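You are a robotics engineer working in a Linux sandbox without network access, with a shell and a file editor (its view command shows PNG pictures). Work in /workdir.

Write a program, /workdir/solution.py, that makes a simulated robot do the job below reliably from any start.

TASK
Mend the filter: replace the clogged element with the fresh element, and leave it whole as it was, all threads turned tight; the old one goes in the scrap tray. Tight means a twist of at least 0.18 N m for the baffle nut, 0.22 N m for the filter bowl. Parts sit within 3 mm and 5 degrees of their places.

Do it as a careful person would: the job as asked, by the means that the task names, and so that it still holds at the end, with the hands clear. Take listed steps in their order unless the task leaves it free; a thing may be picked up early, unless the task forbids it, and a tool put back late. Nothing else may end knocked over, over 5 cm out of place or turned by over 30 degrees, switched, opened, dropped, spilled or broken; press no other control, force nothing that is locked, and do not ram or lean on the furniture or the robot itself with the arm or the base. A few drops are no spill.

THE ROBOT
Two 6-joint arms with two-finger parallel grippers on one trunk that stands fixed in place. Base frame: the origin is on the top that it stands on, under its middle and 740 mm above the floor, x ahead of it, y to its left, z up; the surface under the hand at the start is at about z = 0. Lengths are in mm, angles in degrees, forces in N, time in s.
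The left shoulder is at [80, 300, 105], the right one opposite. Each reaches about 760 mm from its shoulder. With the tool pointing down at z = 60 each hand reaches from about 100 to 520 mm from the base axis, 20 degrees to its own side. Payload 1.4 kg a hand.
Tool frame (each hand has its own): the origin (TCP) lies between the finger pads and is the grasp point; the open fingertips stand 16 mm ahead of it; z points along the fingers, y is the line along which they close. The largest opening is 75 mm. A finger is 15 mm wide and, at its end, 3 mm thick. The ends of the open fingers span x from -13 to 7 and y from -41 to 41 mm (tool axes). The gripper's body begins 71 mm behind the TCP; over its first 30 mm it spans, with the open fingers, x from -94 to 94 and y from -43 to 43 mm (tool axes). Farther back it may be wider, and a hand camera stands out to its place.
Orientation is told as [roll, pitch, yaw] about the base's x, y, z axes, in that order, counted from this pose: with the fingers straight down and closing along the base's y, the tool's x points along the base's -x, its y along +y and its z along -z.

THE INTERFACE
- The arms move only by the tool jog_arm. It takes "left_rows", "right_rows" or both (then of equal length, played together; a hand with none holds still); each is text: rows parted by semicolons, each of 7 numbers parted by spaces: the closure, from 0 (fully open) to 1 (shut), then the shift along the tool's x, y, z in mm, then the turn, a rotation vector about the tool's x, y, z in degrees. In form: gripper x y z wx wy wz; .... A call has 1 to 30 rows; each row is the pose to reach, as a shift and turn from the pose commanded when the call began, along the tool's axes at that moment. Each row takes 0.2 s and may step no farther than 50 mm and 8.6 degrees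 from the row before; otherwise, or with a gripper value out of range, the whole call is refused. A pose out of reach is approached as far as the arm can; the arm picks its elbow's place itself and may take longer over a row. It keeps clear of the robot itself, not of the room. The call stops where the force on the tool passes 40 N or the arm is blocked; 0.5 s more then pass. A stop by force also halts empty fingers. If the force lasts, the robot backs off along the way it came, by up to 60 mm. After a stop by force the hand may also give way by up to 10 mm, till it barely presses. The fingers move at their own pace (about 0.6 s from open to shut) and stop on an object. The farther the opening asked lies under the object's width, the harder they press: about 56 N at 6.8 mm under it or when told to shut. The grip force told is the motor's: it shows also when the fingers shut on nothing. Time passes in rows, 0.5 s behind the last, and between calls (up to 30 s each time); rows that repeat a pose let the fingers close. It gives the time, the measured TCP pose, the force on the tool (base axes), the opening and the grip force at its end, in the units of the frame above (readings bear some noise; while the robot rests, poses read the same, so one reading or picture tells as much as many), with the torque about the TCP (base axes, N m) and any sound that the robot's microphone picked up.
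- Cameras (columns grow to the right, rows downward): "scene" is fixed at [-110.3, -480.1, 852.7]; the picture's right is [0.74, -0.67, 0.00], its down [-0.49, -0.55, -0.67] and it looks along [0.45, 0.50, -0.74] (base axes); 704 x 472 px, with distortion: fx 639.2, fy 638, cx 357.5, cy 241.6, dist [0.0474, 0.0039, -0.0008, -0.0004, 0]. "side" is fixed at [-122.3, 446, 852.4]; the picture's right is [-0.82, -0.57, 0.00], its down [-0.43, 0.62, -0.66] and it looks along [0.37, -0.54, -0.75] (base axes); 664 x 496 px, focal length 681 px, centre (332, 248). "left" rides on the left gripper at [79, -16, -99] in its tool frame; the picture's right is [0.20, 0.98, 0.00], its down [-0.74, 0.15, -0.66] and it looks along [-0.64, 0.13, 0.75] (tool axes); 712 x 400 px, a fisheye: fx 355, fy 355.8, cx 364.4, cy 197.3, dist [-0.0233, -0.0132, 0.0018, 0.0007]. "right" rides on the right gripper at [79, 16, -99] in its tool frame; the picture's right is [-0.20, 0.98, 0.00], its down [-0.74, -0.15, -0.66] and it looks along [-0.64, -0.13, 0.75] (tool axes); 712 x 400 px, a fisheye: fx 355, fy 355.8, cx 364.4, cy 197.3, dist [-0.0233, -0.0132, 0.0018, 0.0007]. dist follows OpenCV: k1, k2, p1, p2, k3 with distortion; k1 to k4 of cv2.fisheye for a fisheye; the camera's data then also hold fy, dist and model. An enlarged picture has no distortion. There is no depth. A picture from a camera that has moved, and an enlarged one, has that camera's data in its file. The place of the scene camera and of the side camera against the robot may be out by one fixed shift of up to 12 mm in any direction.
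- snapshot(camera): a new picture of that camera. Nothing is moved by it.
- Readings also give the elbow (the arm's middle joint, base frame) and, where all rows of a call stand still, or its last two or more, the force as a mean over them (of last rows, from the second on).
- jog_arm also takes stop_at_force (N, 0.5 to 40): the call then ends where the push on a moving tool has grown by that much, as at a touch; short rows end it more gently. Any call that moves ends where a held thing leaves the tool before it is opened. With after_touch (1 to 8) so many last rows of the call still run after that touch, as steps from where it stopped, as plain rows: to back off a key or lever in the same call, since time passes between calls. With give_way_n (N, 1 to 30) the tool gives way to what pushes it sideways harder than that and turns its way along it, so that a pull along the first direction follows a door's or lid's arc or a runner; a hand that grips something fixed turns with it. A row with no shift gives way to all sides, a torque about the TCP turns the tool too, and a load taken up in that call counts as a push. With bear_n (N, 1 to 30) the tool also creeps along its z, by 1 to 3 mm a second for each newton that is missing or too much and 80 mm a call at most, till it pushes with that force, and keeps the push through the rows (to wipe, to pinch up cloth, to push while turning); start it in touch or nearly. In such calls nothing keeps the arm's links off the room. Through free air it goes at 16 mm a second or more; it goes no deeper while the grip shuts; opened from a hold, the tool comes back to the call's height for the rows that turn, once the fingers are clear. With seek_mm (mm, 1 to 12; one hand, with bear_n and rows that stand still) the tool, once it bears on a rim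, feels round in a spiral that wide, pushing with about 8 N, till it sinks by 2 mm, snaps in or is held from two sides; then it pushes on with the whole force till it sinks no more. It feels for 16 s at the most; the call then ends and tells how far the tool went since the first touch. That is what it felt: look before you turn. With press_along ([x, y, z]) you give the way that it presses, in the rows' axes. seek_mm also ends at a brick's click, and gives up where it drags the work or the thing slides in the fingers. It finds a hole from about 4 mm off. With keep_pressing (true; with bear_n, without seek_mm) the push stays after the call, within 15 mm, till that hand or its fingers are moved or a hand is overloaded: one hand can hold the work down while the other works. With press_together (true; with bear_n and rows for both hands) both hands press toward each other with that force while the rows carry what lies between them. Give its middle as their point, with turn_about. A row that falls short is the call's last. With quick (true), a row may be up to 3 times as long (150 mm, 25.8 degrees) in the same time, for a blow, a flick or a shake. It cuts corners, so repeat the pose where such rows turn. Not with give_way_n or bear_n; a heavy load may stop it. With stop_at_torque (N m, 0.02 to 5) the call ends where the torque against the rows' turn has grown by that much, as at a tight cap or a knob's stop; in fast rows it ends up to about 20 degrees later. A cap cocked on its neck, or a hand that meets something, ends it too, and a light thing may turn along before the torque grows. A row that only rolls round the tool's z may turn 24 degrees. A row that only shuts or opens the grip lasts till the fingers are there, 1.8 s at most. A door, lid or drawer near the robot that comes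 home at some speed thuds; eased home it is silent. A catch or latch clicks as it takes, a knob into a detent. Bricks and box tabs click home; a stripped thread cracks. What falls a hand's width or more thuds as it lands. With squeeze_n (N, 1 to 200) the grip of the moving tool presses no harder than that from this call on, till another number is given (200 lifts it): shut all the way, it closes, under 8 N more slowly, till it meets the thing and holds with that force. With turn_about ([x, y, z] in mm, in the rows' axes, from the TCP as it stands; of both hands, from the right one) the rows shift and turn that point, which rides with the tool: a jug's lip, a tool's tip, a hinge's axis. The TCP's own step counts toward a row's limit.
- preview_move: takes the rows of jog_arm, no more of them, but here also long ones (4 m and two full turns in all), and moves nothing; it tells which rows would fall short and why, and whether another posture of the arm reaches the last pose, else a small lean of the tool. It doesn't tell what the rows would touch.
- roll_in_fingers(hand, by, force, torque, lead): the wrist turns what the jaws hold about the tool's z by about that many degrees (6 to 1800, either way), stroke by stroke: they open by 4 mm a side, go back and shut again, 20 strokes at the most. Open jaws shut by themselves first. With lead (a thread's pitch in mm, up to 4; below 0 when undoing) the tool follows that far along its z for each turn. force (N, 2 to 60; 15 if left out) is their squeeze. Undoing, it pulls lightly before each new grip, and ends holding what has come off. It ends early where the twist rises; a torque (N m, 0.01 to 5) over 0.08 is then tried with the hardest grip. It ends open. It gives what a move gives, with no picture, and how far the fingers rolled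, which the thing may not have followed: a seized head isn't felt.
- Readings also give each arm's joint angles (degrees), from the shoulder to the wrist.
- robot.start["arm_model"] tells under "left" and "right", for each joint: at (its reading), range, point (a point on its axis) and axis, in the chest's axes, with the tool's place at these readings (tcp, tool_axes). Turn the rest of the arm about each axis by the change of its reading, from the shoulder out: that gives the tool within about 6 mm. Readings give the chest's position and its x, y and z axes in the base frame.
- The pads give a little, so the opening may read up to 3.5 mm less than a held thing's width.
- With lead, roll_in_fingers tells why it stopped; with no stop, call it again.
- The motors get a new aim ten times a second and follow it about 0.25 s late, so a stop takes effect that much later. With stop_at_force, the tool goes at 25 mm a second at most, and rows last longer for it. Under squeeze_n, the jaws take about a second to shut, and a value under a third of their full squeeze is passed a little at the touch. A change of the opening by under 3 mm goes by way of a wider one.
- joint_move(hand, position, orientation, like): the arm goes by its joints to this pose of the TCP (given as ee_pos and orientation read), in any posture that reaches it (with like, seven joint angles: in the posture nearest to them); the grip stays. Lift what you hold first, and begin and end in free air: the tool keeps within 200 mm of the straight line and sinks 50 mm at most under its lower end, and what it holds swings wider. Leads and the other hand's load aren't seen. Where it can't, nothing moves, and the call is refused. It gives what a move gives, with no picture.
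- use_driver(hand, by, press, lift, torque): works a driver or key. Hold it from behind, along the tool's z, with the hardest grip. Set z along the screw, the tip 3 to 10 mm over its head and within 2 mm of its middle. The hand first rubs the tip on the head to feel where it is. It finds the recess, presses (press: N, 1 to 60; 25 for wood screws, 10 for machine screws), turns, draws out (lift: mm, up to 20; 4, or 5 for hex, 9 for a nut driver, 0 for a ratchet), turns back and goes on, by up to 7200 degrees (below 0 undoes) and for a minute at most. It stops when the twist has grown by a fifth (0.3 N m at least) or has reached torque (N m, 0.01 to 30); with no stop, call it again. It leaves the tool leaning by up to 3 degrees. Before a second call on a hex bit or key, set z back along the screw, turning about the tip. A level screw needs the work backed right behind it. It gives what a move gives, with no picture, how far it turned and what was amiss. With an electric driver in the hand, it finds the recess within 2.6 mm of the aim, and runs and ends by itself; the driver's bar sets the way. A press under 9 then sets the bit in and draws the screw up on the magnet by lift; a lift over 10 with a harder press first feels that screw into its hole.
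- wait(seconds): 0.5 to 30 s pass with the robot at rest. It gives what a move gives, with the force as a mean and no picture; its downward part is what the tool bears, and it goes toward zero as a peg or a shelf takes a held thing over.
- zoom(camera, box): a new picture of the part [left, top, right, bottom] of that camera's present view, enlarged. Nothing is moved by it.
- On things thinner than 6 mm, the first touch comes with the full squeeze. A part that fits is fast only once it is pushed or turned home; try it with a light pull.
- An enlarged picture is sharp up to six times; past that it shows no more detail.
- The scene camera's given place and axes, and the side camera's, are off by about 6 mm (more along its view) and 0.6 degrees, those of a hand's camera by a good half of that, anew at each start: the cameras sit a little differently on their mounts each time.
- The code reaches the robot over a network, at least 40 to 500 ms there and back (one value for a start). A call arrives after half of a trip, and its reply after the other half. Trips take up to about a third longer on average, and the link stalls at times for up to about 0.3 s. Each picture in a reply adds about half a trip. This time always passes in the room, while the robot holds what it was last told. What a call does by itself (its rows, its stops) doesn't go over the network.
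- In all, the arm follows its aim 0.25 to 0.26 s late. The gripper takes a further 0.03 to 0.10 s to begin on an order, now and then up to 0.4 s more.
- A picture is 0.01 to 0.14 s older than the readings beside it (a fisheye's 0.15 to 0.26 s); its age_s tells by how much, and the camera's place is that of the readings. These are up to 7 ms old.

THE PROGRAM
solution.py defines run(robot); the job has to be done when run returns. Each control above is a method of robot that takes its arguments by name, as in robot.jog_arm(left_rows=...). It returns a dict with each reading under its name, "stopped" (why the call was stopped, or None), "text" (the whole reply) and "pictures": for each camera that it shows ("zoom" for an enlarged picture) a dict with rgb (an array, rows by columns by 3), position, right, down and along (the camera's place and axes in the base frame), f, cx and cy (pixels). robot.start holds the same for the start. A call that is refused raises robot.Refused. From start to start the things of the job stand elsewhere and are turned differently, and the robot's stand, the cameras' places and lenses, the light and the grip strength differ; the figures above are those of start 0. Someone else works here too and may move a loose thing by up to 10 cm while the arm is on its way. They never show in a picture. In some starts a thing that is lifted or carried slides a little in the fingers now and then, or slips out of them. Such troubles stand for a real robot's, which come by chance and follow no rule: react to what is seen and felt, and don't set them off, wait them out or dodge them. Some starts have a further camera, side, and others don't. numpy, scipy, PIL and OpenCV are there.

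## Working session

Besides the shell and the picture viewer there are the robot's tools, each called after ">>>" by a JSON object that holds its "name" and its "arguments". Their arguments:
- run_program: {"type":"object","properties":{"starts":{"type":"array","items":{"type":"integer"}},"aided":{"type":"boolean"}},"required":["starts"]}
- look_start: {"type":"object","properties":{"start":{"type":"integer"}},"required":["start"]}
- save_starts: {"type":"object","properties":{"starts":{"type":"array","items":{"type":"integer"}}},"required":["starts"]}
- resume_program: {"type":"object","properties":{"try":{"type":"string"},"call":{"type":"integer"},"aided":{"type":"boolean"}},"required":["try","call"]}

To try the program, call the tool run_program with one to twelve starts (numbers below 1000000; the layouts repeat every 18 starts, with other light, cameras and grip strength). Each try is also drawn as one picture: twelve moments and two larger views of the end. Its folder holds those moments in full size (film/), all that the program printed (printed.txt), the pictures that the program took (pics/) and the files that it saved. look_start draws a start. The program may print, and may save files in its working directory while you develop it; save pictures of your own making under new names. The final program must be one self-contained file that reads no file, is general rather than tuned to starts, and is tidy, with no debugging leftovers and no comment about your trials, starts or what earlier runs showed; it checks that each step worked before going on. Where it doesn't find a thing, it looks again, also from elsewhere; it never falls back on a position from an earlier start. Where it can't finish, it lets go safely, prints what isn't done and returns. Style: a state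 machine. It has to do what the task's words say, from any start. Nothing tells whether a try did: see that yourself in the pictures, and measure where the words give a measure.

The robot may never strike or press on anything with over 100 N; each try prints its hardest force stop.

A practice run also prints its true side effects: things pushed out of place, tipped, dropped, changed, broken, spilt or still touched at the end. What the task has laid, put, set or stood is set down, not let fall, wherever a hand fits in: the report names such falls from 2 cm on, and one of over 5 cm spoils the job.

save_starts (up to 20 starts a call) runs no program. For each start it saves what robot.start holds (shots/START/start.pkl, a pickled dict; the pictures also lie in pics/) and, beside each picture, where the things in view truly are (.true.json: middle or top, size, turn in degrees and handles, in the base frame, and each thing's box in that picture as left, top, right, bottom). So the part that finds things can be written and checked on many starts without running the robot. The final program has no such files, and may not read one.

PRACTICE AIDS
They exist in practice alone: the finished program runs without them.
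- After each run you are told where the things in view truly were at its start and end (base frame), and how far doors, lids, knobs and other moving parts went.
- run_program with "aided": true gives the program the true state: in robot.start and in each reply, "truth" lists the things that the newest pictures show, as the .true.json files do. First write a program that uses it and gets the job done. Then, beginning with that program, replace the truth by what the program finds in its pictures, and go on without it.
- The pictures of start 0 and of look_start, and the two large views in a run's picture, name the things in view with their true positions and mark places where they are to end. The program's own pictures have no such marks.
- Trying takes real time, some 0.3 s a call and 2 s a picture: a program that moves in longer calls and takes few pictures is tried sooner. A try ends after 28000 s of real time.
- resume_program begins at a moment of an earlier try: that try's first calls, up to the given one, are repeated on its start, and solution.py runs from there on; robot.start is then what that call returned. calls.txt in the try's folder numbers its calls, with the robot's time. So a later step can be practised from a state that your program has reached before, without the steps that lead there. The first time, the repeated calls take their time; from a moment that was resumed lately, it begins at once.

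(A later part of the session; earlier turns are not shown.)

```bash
        stopped = hand.follow(tools, quick=step > 8, **options)
        part.backed_off += hand.yaw - start
        self.check(hand, None)
        return stopped

    def regrip(self, hand, hold, yaw, squeeze, look):
        """Let go of a part on the filter, swing round it and grip it again."""
        part = hand.load
        hand.open(part.opening)
        self.scene.mount(part)
        grasps = upright(part.frame[:3, 3], np.linspace(hand.yaw, yaw, int(abs(yaw - hand.yaw) / 22) + 2)[1:]) @ hold
        self.check(hand, hand.follow(grasps, hold=2, quick=True))
        if look:
            self.take_bearings(hand)
        self.grip(hand, part, grasps[-1], squeeze)

    def comes_up(self, hand):
        """Pull lightly at the gripped part; tells whether it follows."""
        before = hand.tool[2, 3]
        self.check(hand, hand.go(raised(hand.tool, 12), 5, hold=2))
        if hand.tool[2, 3] - before > 3.5:
            return True
        self.check(hand, hand.go(raised(hand.tool, -12), 10))
        return False

    def set_aside(self, part):
        hand = self.unscrew(part) if part.mounted else self.holder(part)
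        if hand:
            self.park(hand)

    def unscrew(self, part):
        """Turn a part back stroke by stroke until it comes off; gives the hand."""
        _, hand, _, hold = self.grip_mounted(part, self.scene.on_axis(part.seat))
        low, high, _ = self.scene.stroke(hand, part, hold)
        for count in range(1, int(2 * part.thread.whole / (high - low))):
            self.check(hand, self.turn(hand, high, 7.9 if count == 1 else 15))
            if part.backed_off > 0.9 * part.thread.whole and self.comes_up(hand):
                self.lift_off(hand)
                return hand
            self.regrip(hand, hold, low, part.squeeze, count % 6 == 0)
        raise Setback(f"the {part.name} does not come off")

    def screw_on(self, part):
        """Set a part on its thread, run it down stroke by stroke and tighten it."""
        scene, whole = self.scene, part.thread.whole
        hand = self.grip_mounted(part, scene.on_axis(part.seat)).hand if part.mounted else self.put_on(part)
        hold = part.hold(tilt_of(hand.hold))
        low, high, _ = scene.stroke(hand, part, hold)
        if part.backed_off > whole - 90:
            if hand.yaw < low + 40:
                self.regrip(hand, hold, high, part.squeeze, False)
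            self.check(hand, self.turn(hand, low, **hand.bear(4)))
            if self.comes_up(hand):
                self.lift_off(hand)
                raise Setback(f"the thread of the {part.name} has not caught")
        frictions = [0.0]
        for count in range(int(2 * whole / (high - low))):
            self.regrip(hand, hold, high, part.squeeze, count % 6 == 0)
            near = part.backed_off < high - low + 120
            if not self.turn(hand, low, 7.9 if near else 15, stop_at_torque=0.1 if near else 0.2):
                frictions.append(hand.twist)
            elif self.tighten(hand, hold, min((low + high) / 2 + 40, high), np.median(frictions)):
                jammed = part.backed_off > whole / 3
                self.let_go(hand)
                if jammed:
                    self.unscrew(part)
                    raise Setback(f"the {part.name} has jammed short of its seat")
                return
        raise Setback(f"the {part.name} does not come tight")

    def tighten(self, hand, hold, yaw, friction):
        """Turn a seated part on in small steps; tells whether the twist has risen to what is wanted."""
        part = hand.load
        self.regrip(hand, hold, yaw, FIRM_SQUEEZE, False)
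        twists = []
        for _ in range(24):
            self.check(hand, self.turn(hand, hand.yaw - 3.5, hold=3))
            twists.append(hand.twist - max(friction, 0.0))
            if np.mean(twists[-2:]) > max(part.thread.torque, np.mean(twists[:2]) + 0.12):
                return True
        return False


def run(robot):
    Job(robot).run()
E
python3 - <<'E'
from ed import *
sub('np.r_[FILTER_BOX, raised(np.eye(4), 0)[:3, :3][:0], part.skin() + part.seat * Z]','np.r_[FILTER_BOX, part.skin() + part.seat * Z]')
sub('from enum import Enum\n','from enum import Enum\nfrom functools import partial\n')
sub('''    def on_axis(self, height):''','''    def could_sit_on_filter(self, thing):
        """Whether a thing that has gone astray may have dropped onto the filter."""
        return thing in self.parts and thing in self.handled

    def on_axis(self, height):''')
cut('    def could_sit_on_filter','    def on_axis(self','')
sub('''        if thing is scene.next_on_filter():
''','''        if thing is self.dropped_on_filter:
''')
sub('''        self.last_grip, self.failures = None, Counter()
''','''        self.last_grip, self.failures = None, Counter()
        self.dropped_on_filter = None  # a part that was last known to be over the stem
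''')
sub('''            if not part.mounted:
                part.frame = None
            raise Setback(f"the {part.name} has slipped''','''            if not part.mounted:
                self.lose(part)
            raise Setback(f"the {part.name} has slipped''')
sub('''                part.mounted, part.frame = False, None
''','''                self.lose(part)
''')
sub('''    def check(self, hand, stopped):''','''    def lose(self, part):
        """Note that a part is no longer where it was."""
        over_stem = np.linalg.norm((part.middle - self.scene.on_axis(0))[:2]) < 60
        part.mounted, part.frame, self.dropped_on_filter = False, None, part if over_stem else None

    def check(self, hand, stopped):''')
s=open('mock.py').read()
s=s.replace("        if seed: h.errors[:9]=rng.normal(size=9)*[*[1.7]*6,5,5,3]; h.locate()\n","        if seed: h.errors[:9]=rng.normal(size=9)*[*[1.7]*6,5,5,3]; h.locate()\n        return []\n").replace("J.look_at=lambda *a:True;","J.look_at=lambda *a:True; J.sits_on_filter=lambda *a:True;").replace("lambda h,pull=12:","lambda h:")
s=s.replace("notes.append('%s:%s%.0f/%.0f'%(","notes.append('%s:%s%.0f/%.0f m%.0f'%(").replace("h.azimuth(st.frame[:3,3]))))","h.azimuth(st.frame[:3,3])),st.merit))")
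open('mock.py','w').write(s)
s=open('rep.py').read()
open('rep.py','w').write(s)
E
./build.sh; (python3 mock.py '[17,2,6]' 2 > m0.txt 2>&1 & python3 mock.py '[11,12,16]' 3 > m1.txt 2>&1; wait); cat m0.txt m1.txt
```

```text
The filter is mended.
17 bow:r7/-88 m7 | nut:r7/-88 m11 | clo:l14/0 m9 | fre:l42/-50 m4 | nut:r7/0 m11 | bow:r7/0 m8 calls 259 pv 56 t 633 cpu 28 [(14, 'FIT_BOWL', 'r'), (14, 'FIT_FRESH', 'l'), (14, 'FIT_NUT', 'r')] park []
The filter is mended.
2 bow:l0/-88 m10 | nut:r0/-88 m12 | clo:l7/0 m9 | fre:r35/40 m8 | nut:r0/0 m12 | bow:l0/0 m10 calls 259 pv 65 t 639 cpu 40 [(-24, 'SURVEY', 'l'), (12, 'REMOVE_BOWL', 'l'), (14, 'FIT_BOWL', 'l')] park []
The filter is mended.
6 bow:r14/-88 m9 | nut:l7/-88 m10 | clo:l7/0 m10 | fre:r14/-40 m10 | nut:l7/0 m10 | bow:r14/0 m10 calls 269 pv 55 t 647 cpu 29 [(13, 'REMOVE_BOWL', 'r'), (14, 'FIT_BOWL', 'r'), (14, 'FIT_FRESH', 'r')] park []
The filter is mended.
11 bow:r0/-88 m12 | nut:r0/-88 m12 | clo:l7/0 m10 | fre:l35/-50 m3 | nut:r0/0 m12 | bow:r0/-10 m12 calls 262 pv 71 t 641 cpu 47 [(14, 'FIT_BOWL', 'r'), (14, 'FIT_FRESH', 'l'), (14, 'FIT_NUT', 'r')] park []
The filter is mended.
12 bow:l0/-88 m12 | nut:l0/-88 m12 | clo:l0/0 m10 | fre:l7/0 m11 | nut:l0/0 m11 | bow:l0/60 m12 calls 251 pv 55 t 603 cpu 32 [(11, 'SCRAP_CLOGGED', 'l'), (13, 'FIT_NUT', 'l'), (14, 'FIT_BOWL', 'l')] park []
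The filter is mended.
16 bow:r0/-88 m12 | nut:r0/-88 m12 | clo:r14/0 m8 | fre:r7/20 m11 | nut:r0/0 m12 | bow:r0/0 m12 calls 252 pv 52 t 609 cpu 26 [(14, 'FIT_BOWL', 'r'), (14, 'FIT_FRESH', 'r'), (14, 'FIT_NUT', 'r')] park []
```

```bash
cd /workdir/dev; ls; wc -l src/*.py
```

```text
b1.py
b2.py
b3.py
build.sh
bundle.py
core.py
core_dbg.py
dbg.py
e1.py
e10.py
e11.py
e12.py
e13.py
e14.py
e15.py
e2.py
e3.py
e4.py
e5.py
e6.py
e7.py
e8.py
e9.py
ed.py
fing.py
fit.py
fits5.pkl
geo_views.pkl
kin.py
lg.sh
lib0.py
lib1.py
m0.txt
m1.txt
mk.sh
mock.py
mont.py
o2.txt
off.py
ov.py
rep.py
shape.py
sl.sh
src
src_028
t1.py
t10.py
t11.py
t12.py
t13.py
t14.py
t2.py
t20.py
t21.py
t22.py
t23.py
t24.py
t25.py
t26.py
t3.py
t4.py
t5.py
t6.py
t7.py
t8.py
t9.py
trace.py
tru.py
vis.py
x1.py
x2.py
x3.py
  137 src/01_geometry.py
  218 src/02_vision.py
  200 src/03_things.py
  290 src/04_arm.py
  319 src/05_scene.py
  523 src/06_job.py
 1687 total
```

```bash
cd /workdir/dev; cat src/01*.py src/02*.py
```

```text
"""Replace the clogged element of an air filter with the fresh one.

Bowl and baffle nut are unscrewed and set aside, the clogged element goes in the scrap tray,
the fresh one onto the stem, and nut and bowl are screwed back on to a measured torque.
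The joint readings are too coarse for this, so each hand learns its own errors from pictures
of the filter. Lengths are in mm, angles in degrees, and poses are 4 x 4 matrices.
"""
from collections import Counter, defaultdict, namedtuple
from dataclasses import dataclass
from enum import Enum
from functools import partial
from itertools import combinations, product

import cv2
import numpy as np
from scipy.ndimage import map_coordinates, maximum_filter
from scipy.spatial.transform import Rotation

X, Y, Z = np.eye(3)
FINGERS_DOWN = np.diag([-1.0, 1.0, -1.0])
FULL_OPENING = 75.0
FINGERTIP = 16.0
PAD = 10.0  # how far ahead of the TCP the pads bear


class Setback(Exception):
    """A step did not work; it may work when tried again."""


# ---------------------------------------------------------------- geometry

def unit(v):
    return v / np.maximum(np.linalg.norm(v, axis=-1, keepdims=True), 1e-9)


def heading(degrees):
    """Level unit vectors that point the given ways."""
    a = np.radians(degrees)
    return np.stack([np.cos(a), np.sin(a), np.zeros_like(a)], -1)


def bearing(v):
    return np.degrees(np.arctan2(v[..., 1], v[..., 0]))


def wrapped(degrees):
    return (degrees + 180) % 360 - 180


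def rotation(turn):
    """Rotation matrices from rotation vectors."""
    turn = np.asarray(turn, float)
    return Rotation.from_rotvec(np.radians(turn).reshape(-1, 3)).as_matrix().reshape(turn.shape + (3,))


def turn_of(matrix):
    """Rotation vectors of rotation matrices or poses."""
    turn = Rotation.from_matrix(matrix[..., :3, :3].reshape(-1, 3, 3)).as_rotvec()
    return np.degrees(turn).reshape(matrix.shape[:-2] + (3,))


def pose(position=(0, 0, 0), axes=np.eye(3)):
    position = np.asarray(position, float)
    out = np.zeros(np.broadcast_shapes(position.shape[:-1], axes.shape[:-2]) + (4, 4))
    out[..., :3, :3], out[..., :3, 3], out[..., 3, 3] = axes, position, 1
    return out


def upright(position, yaw=0.0):
    return pose(position, rotation(np.multiply.outer(yaw, Z)))


def tool_pose(position, yaw, tilt=0.0):
    """The tool with its camera looking toward yaw and its fingers leaning that way by tilt."""
    return upright(position, yaw) @ pose(axes=rotation(-tilt * Y) @ FINGERS_DOWN)


def yaw_of(tool):
    return bearing(tool[..., :3, 1]) - 90


def tilt_of(tool):
    return np.degrees(np.arctan2(tool[:3, 2] @ heading(yaw_of(tool)), -tool[2, 2]))


def raised(frame, height):
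    return pose(np.multiply.outer(height, Z)) @ frame


def apply(frame, points):
    """Points given in a frame (or in each of many), told in the frame's parent."""
    return np.asarray(points, float) @ frame[..., :3, :3].swapaxes(-1, -2) + frame[..., None, :3, 3]


def displacement(change, pivot):
    """The rigid motion that shifts a pivot by change[:3] and turns about it by change[3:]."""
    change = np.asarray(change, float)
    return pose(pivot + change[..., :3], rotation(change[..., 3:])) @ pose(-np.asarray(pivot, float))


def difference(to, start):
    """Shift and turn, in the parent's axes, from one pose to another."""
    return np.concatenate([to[..., :3, 3] - start[..., :3, 3], turn_of(to @ np.linalg.inv(start))], -1)


def slant(frame):
    """The angle between a frame's z axis and the vertical."""
    return np.degrees(np.arccos(np.clip(frame[2, 2], -1, 1)))


def grid(*axes):
    return np.array(list(product(*axes)), float)


def span(reach, step):
    return np.arange(-round(reach / step), round(reach / step) + 1) * step


def cylinder(radius, low, high):
    """The signed distance function of an upright cylinder."""
    def distance(p):
        return outside(np.hypot(p[..., 0], p[..., 1]) - radius, np.maximum(low - p[..., 2], p[..., 2] - high))
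    return distance


def block(half_x, half_y, low, high):
    """The signed distance function of an upright block."""
    def distance(p):
        return outside(outside(np.abs(p[..., 0]) - half_x, np.abs(p[..., 1]) - half_y),
                       np.maximum(low - p[..., 2], p[..., 2] - high))
    return distance


def outside(a, b):
    return np.hypot(np.maximum(a, 0), np.maximum(b, 0)) + np.minimum(np.maximum(a, b), 0)


# ---------------------------------------------------------------- pictures

DARK, BRIGHT, PALE, WHITE, BLUE, BRASS, GOLD, RED, EITHER = range(9)
TABLE_COLOUR = np.array([180.0, 160.0, 126.0])
AREA_STEP = 3.0
WORK_AREA = np.stack(np.meshgrid(np.arange(-20, 560, AREA_STEP), span(480, AREA_STEP), 0.0), -1)[:, :, 0]

Fit = namedtuple("Fit", "frame change spread quality count")


def camera_frame(picture):
    axes = np.array([picture["right"], picture["down"], picture["along"]], float).T
    return pose(picture["position"], Rotation.from_matrix(axes).as_matrix())


def colour_gain(picture):
    """The gains that give the table, the commonest warm surface in view, its usual colour."""
    pixels = cv2.blur(picture["rgb"], (5, 5))[::4, ::4].reshape(-1, 3).astype(float)
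    pixels = pixels[(pixels.min(1) > 45) & (pixels.max(1) < 250)]
    tint = np.log(pixels[:, [0, 2]] / pixels[:, [1]]) - np.log(TABLE_COLOUR[[0, 2]] / TABLE_COLOUR[1])
    centre = np.zeros(2)
    for width in (0.12, 0.08, 0.05, 0.05):
        weight = np.exp(-0.5 * ((tint - centre) ** 2).sum(1) / width ** 2) + 1e-12
        centre = weight @ tint / weight.sum()
    return TABLE_COLOUR / (weight @ pixels / weight.sum())


class View:
    """A picture with the place and lens of its camera, split into one layer for each kind of surface."""

    def __init__(self, picture, frame, gain):
        self.frame = frame
        self.size = np.array(picture["rgb"].shape[1::-1])
        self.focal = np.array([picture["f"], picture.get("fy", picture["f"])], float)
        self.centre = np.array([picture["cx"], picture["cy"]], float)
        self.fisheye = picture.get("model") == "fisheye"
        self.distortion = np.array(picture.get("dist", np.zeros(5)), float)
        rgb = cv2.GaussianBlur((picture["rgb"] * gain).astype(np.float32), (0, 0), 0.8)
        red, green, blue = rgb.transpose(2, 0, 1)
        level = rgb.mean(2)
        light = np.sqrt(level / 255)
        warmth = (red - blue) / (level + 25)
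        self.stains = {"white": np.clip((0.33 - warmth) / 0.15, 0, 1) * np.clip((light - 0.45) / 0.1, 0, 1),
                       "black": np.clip((0.6 - light) / 0.12, 0, 1),
                       "brown": np.clip((0.68 - light) / 0.12, 0, 1) * np.clip((warmth - 0.15) / 0.15, 0, 1),
                       "blue": np.clip((-warmth - 0.1) / 0.2, 0, 1),
                       "red": np.clip(((red - green) / (level + 25) - 0.35) / 0.2, 0, 1)}
        self.layers = np.stack([-light, np.sqrt(blue / 255), -np.clip(warmth, 0.05, 0.4),
                                0.3 * np.clip((0.35 - warmth) / 0.3, 0, 1) * np.clip((light - 0.3) / 0.35, 0, 1),
                                0.6 * np.clip(-warmth, -0.2, 0.55), np.clip(red - blue, 10, 60) / 150,
                                0.5 * np.clip(warmth, 0.33, 0.75),
                                0.4 * np.clip((red - green) / (level + 25), 0.25, 0.9), light])

    @property
    def eye(self):
        return self.frame[:3, 3]

    def project(self, points):
        local = (points - self.eye) @ self.frame[:3, :3]
        k = self.distortion
        if self.fisheye:
            off_axis = np.maximum(np.hypot(local[..., 0], local[..., 1]), 1e-9)
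            angle = np.arctan2(off_axis, local[..., 2])
            bent = np.where(angle < 1.3, angle * np.polyval([*k[::-1], 1], angle ** 2), angle)
            flat = local[..., :2] * (bent / off_axis)[..., None]
        else:
            flat = local[..., :2] / np.maximum(local[..., 2:], 1e-3)
            squared = np.minimum((flat ** 2).sum(-1, keepdims=True), 1.0)
            flat = flat * (1 + squared * (k[0] + squared * k[1]))
        return flat * self.focal + self.centre

    def on_level(self, pixels, height):
        """Where the rays through pixels meet a level plane."""
        lens = np.array([[self.focal[0], 0, self.centre[0]], [0, self.focal[1], self.centre[1]], [0, 0, 1]])
        undistort = cv2.fisheye.undistortPoints if self.fisheye else cv2.undistortPoints
        flat = undistort(np.asarray(pixels, float).reshape(-1, 1, 2), lens, self.distortion)[:, 0]
        rays = np.c_[flat, np.ones(len(flat))] @ self.frame[:3, :3].T
        return self.eye + rays * (height - self.eye[2]) / np.minimum(rays[:, 2:], -1e-3)

    def shows(self, pixels):
        inside = ((pixels > 3) & (pixels < self.size - 4)).all(-1)
        return inside & (np.linalg.norm(pixels - self.centre, axis=-1) < 335) if self.fisheye else inside

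    def pixels_per_mm(self, point):
        return self.focal[0] / np.linalg.norm(point - self.eye)

    def blobs(self, colour, height, radius):
        """Places on the table over which a patch of a colour and size seems to lie, the clearest first."""
        spots = WORK_AREA + height * Z
        pixels = self.project(spots).astype(np.float32)
        plan = cv2.remap(self.stains[colour], pixels, None, cv2.INTER_LINEAR) * self.shows(pixels)
        blur = 0.7 * radius / AREA_STEP
        clearness = cv2.GaussianBlur(plan, (0, 0), blur) - cv2.GaussianBlur(plan, (0, 0), 2 * blur)
        peaks = (clearness == maximum_filter(clearness, int(2 * blur) + 1)) & (clearness > 0.08)
        return WORK_AREA[peaks][np.argsort(-clearness[peaks])]


# An edge sample is a row of ten numbers: its point, its direction, the way out of the surface
# that it bounds, and the layer in which that surface is brighter than what lies outside it.
# In the layer EITHER, either side may be the brighter one.

def edge_samples(points, along, outward, layer):
    shape = np.shape(points)
    return np.c_[points, np.broadcast_to(along, shape), np.broadcast_to(outward, shape), np.full(shape[0], layer)]


def line(start, end, outward, layer, step=3.0):
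    start, end = np.array(start, float), np.array(end, float)
    count = max(2, int(np.linalg.norm(end - start) / step))
    return edge_samples(start + np.outer(np.arange(count) + 0.5, end - start) / count, unit(end - start), outward, layer)


def circle(radius, height, layer, facing=0.0):
    count = max(12, int(2.5 * radius))
    outward = heading(np.arange(count) * 360 / count)
    return edge_samples(radius * outward + height * Z, np.cross(Z, outward), outward + facing * Z, layer)


def flanks(radius, low, high, layer, eye):
    """The two straight sides of a cylinder as seen from a point."""
    aside = np.degrees(np.arccos(min(radius / max(np.hypot(*eye[:2]), 1e-6), 1)))
    return np.concatenate([line(radius * out + low * Z, radius * out + high * Z, out, layer, 2.5)
                           for out in heading(bearing(eye) + np.array([aside, -aside]))])


def end_rim(radius, height, facing, layer, eye):
    """The half of a cylinder's end that belongs to its outline as seen from a point."""
    rim = circle(radius, height, layer, facing)
    near = ((eye - rim[:, :3])[:, :2] * rim[:, :2]).sum(1) > 0
    return rim[near != ((eye[2] - height) * facing > 0)]


def moved_edges(frame, edges):
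    axes = frame[:3, :3].T
    return np.c_[apply(frame, edges[:, :3]), edges[:, 3:6] @ axes, edges[:, 6:9] @ axes, edges[:, 9]]


def unhidden(edges, eye, distance):
    """The edge samples that no solid, given by its signed distance function, hides from the eye."""
    toward = unit(eye - edges[:, :3])[:, None]
    rays = np.concatenate([edges[:, None, :3] + toward * np.r_[3:40:2.0, 40:160:4.0][:, None],
                           eye - toward * np.arange(50, 130, 4.0)[:, None]], 1)
    ahead = ((rays - edges[:, None, :3]) * toward).sum(-1) > 2
    return edges[((distance(rays) > -0.7) | ~ahead).all(1)]


def edges_in_picture(view, edges, motion=np.eye(4)):
    """The pixels of edge samples, and the outward normals there, after each of some motions."""
    pixels, along, outward = (view.project(apply(motion, edges[:, :3] + 0.2 * way))
                              for way in (0, edges[:, 3:6], edges[:, 6:9]))
    normals = unit(along - pixels)[..., ::-1] * [1, -1]
    return pixels, normals * np.sign((normals * (outward - pixels)).sum(-1, keepdims=True))


def contrasts(view, edges, motions, step):
    """The mean contrast that edge samples meet after each of some motions, which lie a step apart."""
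    blur = max(1.0, 0.6 * step * view.pixels_per_mm(edges[:, :3].mean(0)))
    used, layer = np.unique(edges[:, 9].astype(int), return_inverse=True)
    layers = np.stack([cv2.GaussianBlur(view.layers[i], (0, 0), blur) for i in used])
    pixels, normals = edges_in_picture(view, edges, motions)
    sides = [np.clip(np.rint(pixels + way * 1.3 * blur * normals), 0, view.size - 1).astype(int) for way in (-1, 1)]
    inner, outer = (layers[layer, side[..., 1], side[..., 0]] for side in sides)
    drop = np.where(edges[:, 9] == EITHER, np.abs(inner - outer) - 0.02, inner - outer)
    return (np.clip(drop, -0.1, 0.1) * view.shows(pixels)).mean(1)


def nearest_steps(view, layer, pixels, normals, reach):
    """How far along each normal the picture steps down, and by how much."""
    offsets = np.arange(-np.ceil(reach) - 1.5, np.ceil(reach) + 1.6, 0.5)
    profile = 0
    for aside in (-1, 0, 1):
        spots = (pixels + aside * normals[:, ::-1] * [-1, 1])[:, None] + normals[:, None] * offsets[:, None]
        where = [np.broadcast_to(layer[:, None], spots.shape[:2]), spots[..., 1], spots[..., 0]]
        profile = profile + map_coordinates(view.layers, where, order=1, mode="nearest") / 3
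    drop, offsets = profile[:, :-4] - profile[:, 4:], offsets[2:-2]
    drop[layer == EITHER] = np.abs(drop[layer == EITHER])
    peak = np.clip((drop * np.exp(-0.5 * (offsets / (1.2 * reach)) ** 2)).argmax(1), 1, len(offsets) - 2)
    before, at, after = (drop[np.arange(len(drop)), peak + i] for i in (-1, 0, 1))
    between = np.clip(0.5 * (before - after) / np.minimum(before - 2 * at + after, -1e-6), -1, 1)
    return offsets[peak] + 0.5 * between, at


def fit_edges(view, edges_at, frame, spread, pivot, guess=np.zeros(6), reaches=(4.0, 2.5, 1.6, 1.0, 0.8)):
    """Displace a thing until its edges lie on those of the picture, sought ever nearer to them.

    edges_at(frame) gives the edges to be seen of the thing in a pose; spread is the covariance
    that its displacement about the pivot is thought to have. The result's quality is the share
    of the edge samples that were met.
    """
    change, belief = np.array(guess, float), np.linalg.inv(spread)
    nudges = np.r_[np.zeros((1, 6)), 0.01 * np.eye(6)]
    for reach_mm in reaches:
        motion = displacement(change, pivot)
        edges = edges_at(motion @ frame)
        edges = edges[view.shows(view.project(edges[:, :3]))]
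        if len(edges) < 10:
            return Fit(frame, change, spread, 0.0, 0)
        scale = view.pixels_per_mm(edges[:, :3].mean(0))
        reach = max(2.0, reach_mm * scale)
        pixels, normals = edges_in_picture(view, edges)
        offsets, strength = nearest_steps(view, edges[:, 9].astype(int), pixels, normals, reach)
        targets = pixels + normals * offsets[:, None]
        points = apply(np.linalg.inv(motion), edges[:, :3])
        tolerance, noise = max(0.8, reach / 2.2), np.hypot(1.5, 0.5 * scale)
        for _ in range(4):
            misses = ((view.project(apply(displacement(change + nudges, pivot), points)) - targets) * normals).sum(-1)
            slopes = (misses[1:] - misses[0]).T / 0.01
            weights = np.clip(strength / 0.05, 0, 1) / (1 + (misses[0] / tolerance) ** 2) ** 2 / noise ** 2
            information = slopes.T @ (slopes * weights[:, None]) + belief
            change = change - np.linalg.solve(information, slopes.T @ (weights * misses[0]) + belief @ change)
    met = (np.abs(misses[0]) < max(1.0, 0.55 * scale)) & (strength > 0.02 * min(1.0, 3 / scale))
    return Fit(displacement(change, pivot) @ frame, change, np.linalg.inv(information), met.mean(), int(met.sum()))


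def spread_of(*deviations):
    return np.diag(np.square(deviations))
```

```bash
cd /workdir/dev; cat src/03*.py; 
```

```text
# ---------------------------------------------------------------- things
# Each thing is described in a frame at the middle of its foot, z up.

Blob = namedtuple("Blob", "colour height radius")
# A way to rest on the table: the slant of the axis, the height of the middle, and the turns that look different.
Rest = namedtuple("Rest", "slant level yaws")


class Thread(namedtuple("Thread", "pitch length torque")):
    @property
    def whole(self):
        """The turn from its first catch to its seat."""
        return 360 * self.length / self.pitch


@dataclass(eq=False)
class Thing:
    """Something on the table: its solids, how it looks, and its pose if that is known."""
    name: str
    solids: list
    edges: object = None     # gives the edge samples that an eye at some point would see
    blob: Blob = None        # the patch of colour by which it is first spotted
    rests: tuple = (Rest(0, 0, np.arange(-90, 90, 6.0)),)
    height: float = 0.0
    frame: np.ndarray = None

    @property
    def middle(self):
        return apply(self.frame, [self.height / 2 * Z])[0]

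    def resting(self, rest, middle, yaw):
        """Its pose when it rests in some way with its middle at a point."""
        return upright(middle, yaw) @ pose(axes=rotation(rest.slant * Y)) @ pose(-self.height / 2 * Z)

    def own_distance(self, points):
        return np.minimum.reduce([solid(points) for solid in self.solids])

    def distance(self, points):
        return self.own_distance((points - self.frame[:3, 3]) @ self.frame[:3, :3])


@dataclass(eq=False)
class Part(Thing):
    """A round part of the filter that the hands take up."""
    radius: float = 0.0
    grip: float = 0.0        # the TCP's height over its foot when it is gripped
    width: float = 0.0       # the opening read when it is gripped
    waist: tuple = ()        # the height and the width at which it is gripped when it has fallen over
    squeeze: float = 0.0
    seat: float = 0.0        # its foot's height when it is home on the filter
    clear: float = 0.0       # its foot's height when it is lifted clear of the filter
    thread: Thread = None
    mounted: bool = False
    backed_off: float = 0.0  # how far it is turned back from its seat

    @property
    def fallen(self):
        return slant(self.frame) > 45

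    @property
    def opening(self):
        return min(self.width + 26, FULL_OPENING)

    @property
    def lift(self):
        """How far over its grip the open fingers are well clear of it."""
        return max(self.height - self.grip + FINGERTIP + (0 if self.mounted else 10), 45)

    @property
    def level(self):
        """Its foot's height on the filter."""
        if not self.thread:
            return self.seat
        return self.seat + np.clip(self.backed_off / 360 * self.thread.pitch, 0, self.thread.length)

    def hold(self, tilt):
        """The tool's pose in its frame when fingers that lean by tilt grip it."""
        return tool_pose((self.grip - PAD) * Z, 0.0, tilt) @ pose(-PAD * Z)

    def skin(self):
        """Points all over it."""
        rim = self.radius * heading(np.arange(0, 360, 30.0))
        return np.concatenate([rim + level * Z for level in np.linspace(0, self.height, 4)] + [[0 * Z]])


def filter_edges(eye):
    """The base plate, its four bolt heads and the two brass ports."""
    edges = []
    for out, along, half, length in ((X, Y, 43.0, 67), (-X, Y, 43.0, 67), (Y, X, 68.1, 42), (-Y, X, 68.1, 42)):
        ahead, up = unit(np.array([eye @ out - half, eye[2] - 5]))
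        if not 0.03 < ahead < 0.5:  # seen at a grazing angle, the edge melts into its shadow
            middle = out * (half + 1.5 * up) + Z * ((1.5 if ahead > 0.03 else 8.5) - 1.5 * ahead)
            edges.append(line(middle - length * along, middle + length * along, out, DARK, 3.9))
    corners = 5.5 * heading(np.arange(7) * 60.0)
    for bolt in grid([-33, 33], [-58, 58], [14.5]):
        edges += [line(bolt + a, bolt + b, a + b, BRIGHT) for a, b in zip(corners, corners[1:])]
    along_y = pose(28.3 * Z, rotation(-90 * X))
    for low in (-51, 39):
        edges.append(moved_edges(along_y, flanks(5.8, low, low + 12, BRASS, apply(np.linalg.inv(along_y), [eye])[0])))
    return np.concatenate(edges)


def ring_edges(eye):
    """The blue ring at the foot of the bowl."""
    return np.concatenate([end_rim(28.8, 0.2, -1, BLUE, eye), flanks(29.0, 1, 17, BLUE, eye)])


def whole_filter_edges(eye):
    return np.concatenate([filter_edges(eye), moved_edges(pose(50 * Z), ring_edges(eye))])


def bowl_edges(eye):
    """The ring, which shows all round through the dome, and the brass drain on top."""
    bore = end_rim(24.5, 16.1, -1, BLUE, eye) * [1, 1, 1, 1, 1, 1, -1, -1, -1, 1]
    drain = end_rim(4.5, 85, -1, GOLD, eye)
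    return np.concatenate([ring_edges(eye), end_rim(28.9, 17.2, 1, BLUE, eye), bore, drain, drain])


def nut_edges(eye):
    outline = np.concatenate([end_rim(17, 0.2, -1, DARK, eye), end_rim(17, 3.5, 1, DARK, eye),
                              flanks(12.3, 5, 16, DARK, eye), end_rim(12.5, 17.2, 1, DARK, eye)])
    # Black does not show against black: keep only what stands against the background.
    behind = outline[:, None, :3] + unit(outline[:, :3] - eye)[:, None] * np.arange(2, 40.0)[:, None]
    body = np.minimum(cylinder(17, 0, 4)(behind), cylinder(12.3, 0, 18)(behind))
    return np.concatenate([outline[(body > -0.5).all(1)], circle(3.2, 17.6 if eye[2] > 9 else 0.2, EITHER)])


def element_edges(eye, layer):
    """The outline of a filter element, and the end that faces the eye with its hole."""
    edges = [flanks(14.7, 3, 37, layer, eye)]
    for height, facing in ((0.5, -1), (39.5, 1)):
        if (eye[2] - height) * facing > 0.3 * np.hypot(*eye[:2]):
            edges += [circle(14.9, height, EITHER), circle(8.0, height - 0.5 * facing, EITHER)]
        else:
            edges.append(end_rim(15, height, facing, layer, eye))
    return np.concatenate(edges)


def tray_edges(eye):
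    edges = []
    for out, along, half, length in ((X, Y, 55, 58), (-X, Y, 55, 58), (Y, X, 70, 43), (-Y, X, 70, 43)):
        middle = out * half + Z * (2 if eye @ out > half else 24)
        edges.append(line(middle - length * along, middle + length * along, out, RED, 5.0))
    return np.concatenate(edges)


BOARD_FOOT, BOARD_TOP = np.array([-96.0, 0, 0]), np.array([48.0, 0, 263])


def board_distance(points):
    """The leaflet's board leans back over its base; the space under it counts as solid."""
    facing = unit(np.cross(BOARD_TOP - BOARD_FOOT, Y))
    return np.maximum((points - BOARD_FOOT) @ facing, block(97, 210, -50, 265)(points))


def leaflet_edges(eye=None):
    """The board's outline: paler than the table and, higher up, brighter than the room."""
    up, middle = BOARD_TOP - BOARD_FOOT, (BOARD_FOOT + BOARD_TOP) / 2
    edges = [line(BOARD_FOOT - 210 * Y, BOARD_FOOT + 210 * Y, -X, PALE, 18),
             line(BOARD_TOP - 210 * Y, BOARD_TOP + 210 * Y, up, BRIGHT, 25)]
    for side in (-210 * Y, 210 * Y):
        edges += [line(BOARD_FOOT + side, middle + side, side, PALE, 30), line(middle + side, BOARD_TOP + side, side, BRIGHT, 30)]
    edges = np.concatenate(edges)
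    edges[:, 6:9] = unit(edges[:, 6:9])
    return edges


def make_filter():
    solids = [block(45, 70, 0, 10), block(36, 30, 0, 24), block(28, 28, 0, 44), block(6, 53, 22, 34),
              block(10, 36, 18, 38), cylinder(29.5, 44, 50), cylinder(24, 50, 60), cylinder(3, 50, 100)]
    return Thing("filter", solids, filter_edges, Blob("blue", 62, 28))


def make_tray():
    solids = [block(55, 70, 0, 4), lambda p: np.maximum(block(55, 70, 0, 25)(p), -block(49, 64, -50, 99)(p))]
    return Thing("scrap tray", solids, tray_edges, Blob("red", 12, 50))


def make_bowl():
    solids = [cylinder(29, 0, 18), cylinder(28, 0, 80), cylinder(6, 0, 97)]
    rests = Rest(0, 48.5, np.zeros(1)), Rest(91, 28.3, np.arange(0, 360, 15.0))
    return Part("filter bowl", solids, bowl_edges, Blob("blue", 12, 28), rests, height=97, radius=29,
                grip=39, width=55, waist=(29, 55), squeeze=30, seat=50, clear=116,
                thread=Thread(pitch=2.0, length=6.0, torque=0.38), mounted=True)


def make_nut():
    solids = [cylinder(17, 0, 4), cylinder(12.3, 0, 18)]
    rests = Rest(0, 9, np.zeros(1)), Rest(108, 14.5, np.arange(0, 360, 20.0)), Rest(180, 9, np.zeros(1))
    return Part("baffle nut", solids, nut_edges, Blob("black", 8, 16), rests, height=18, radius=17,
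                grip=23.5, width=24.4, waist=(2, 33.5), squeeze=25, seat=90, clear=108,
                thread=Thread(pitch=1.0, length=6.0, torque=0.34), mounted=True)


def make_element(name, colour, layer, mounted):
    rests = Rest(0, 20, np.zeros(1)), Rest(90, 15, np.arange(0, 180, 15.0))
    return Part(name, [cylinder(14.6, 0, 40)], lambda eye: element_edges(eye, layer), Blob(colour, 22, 16), rests,
                height=40, radius=15, grip=32, width=29, waist=(22, 29), squeeze=18, seat=50, clear=108, mounted=mounted)
```

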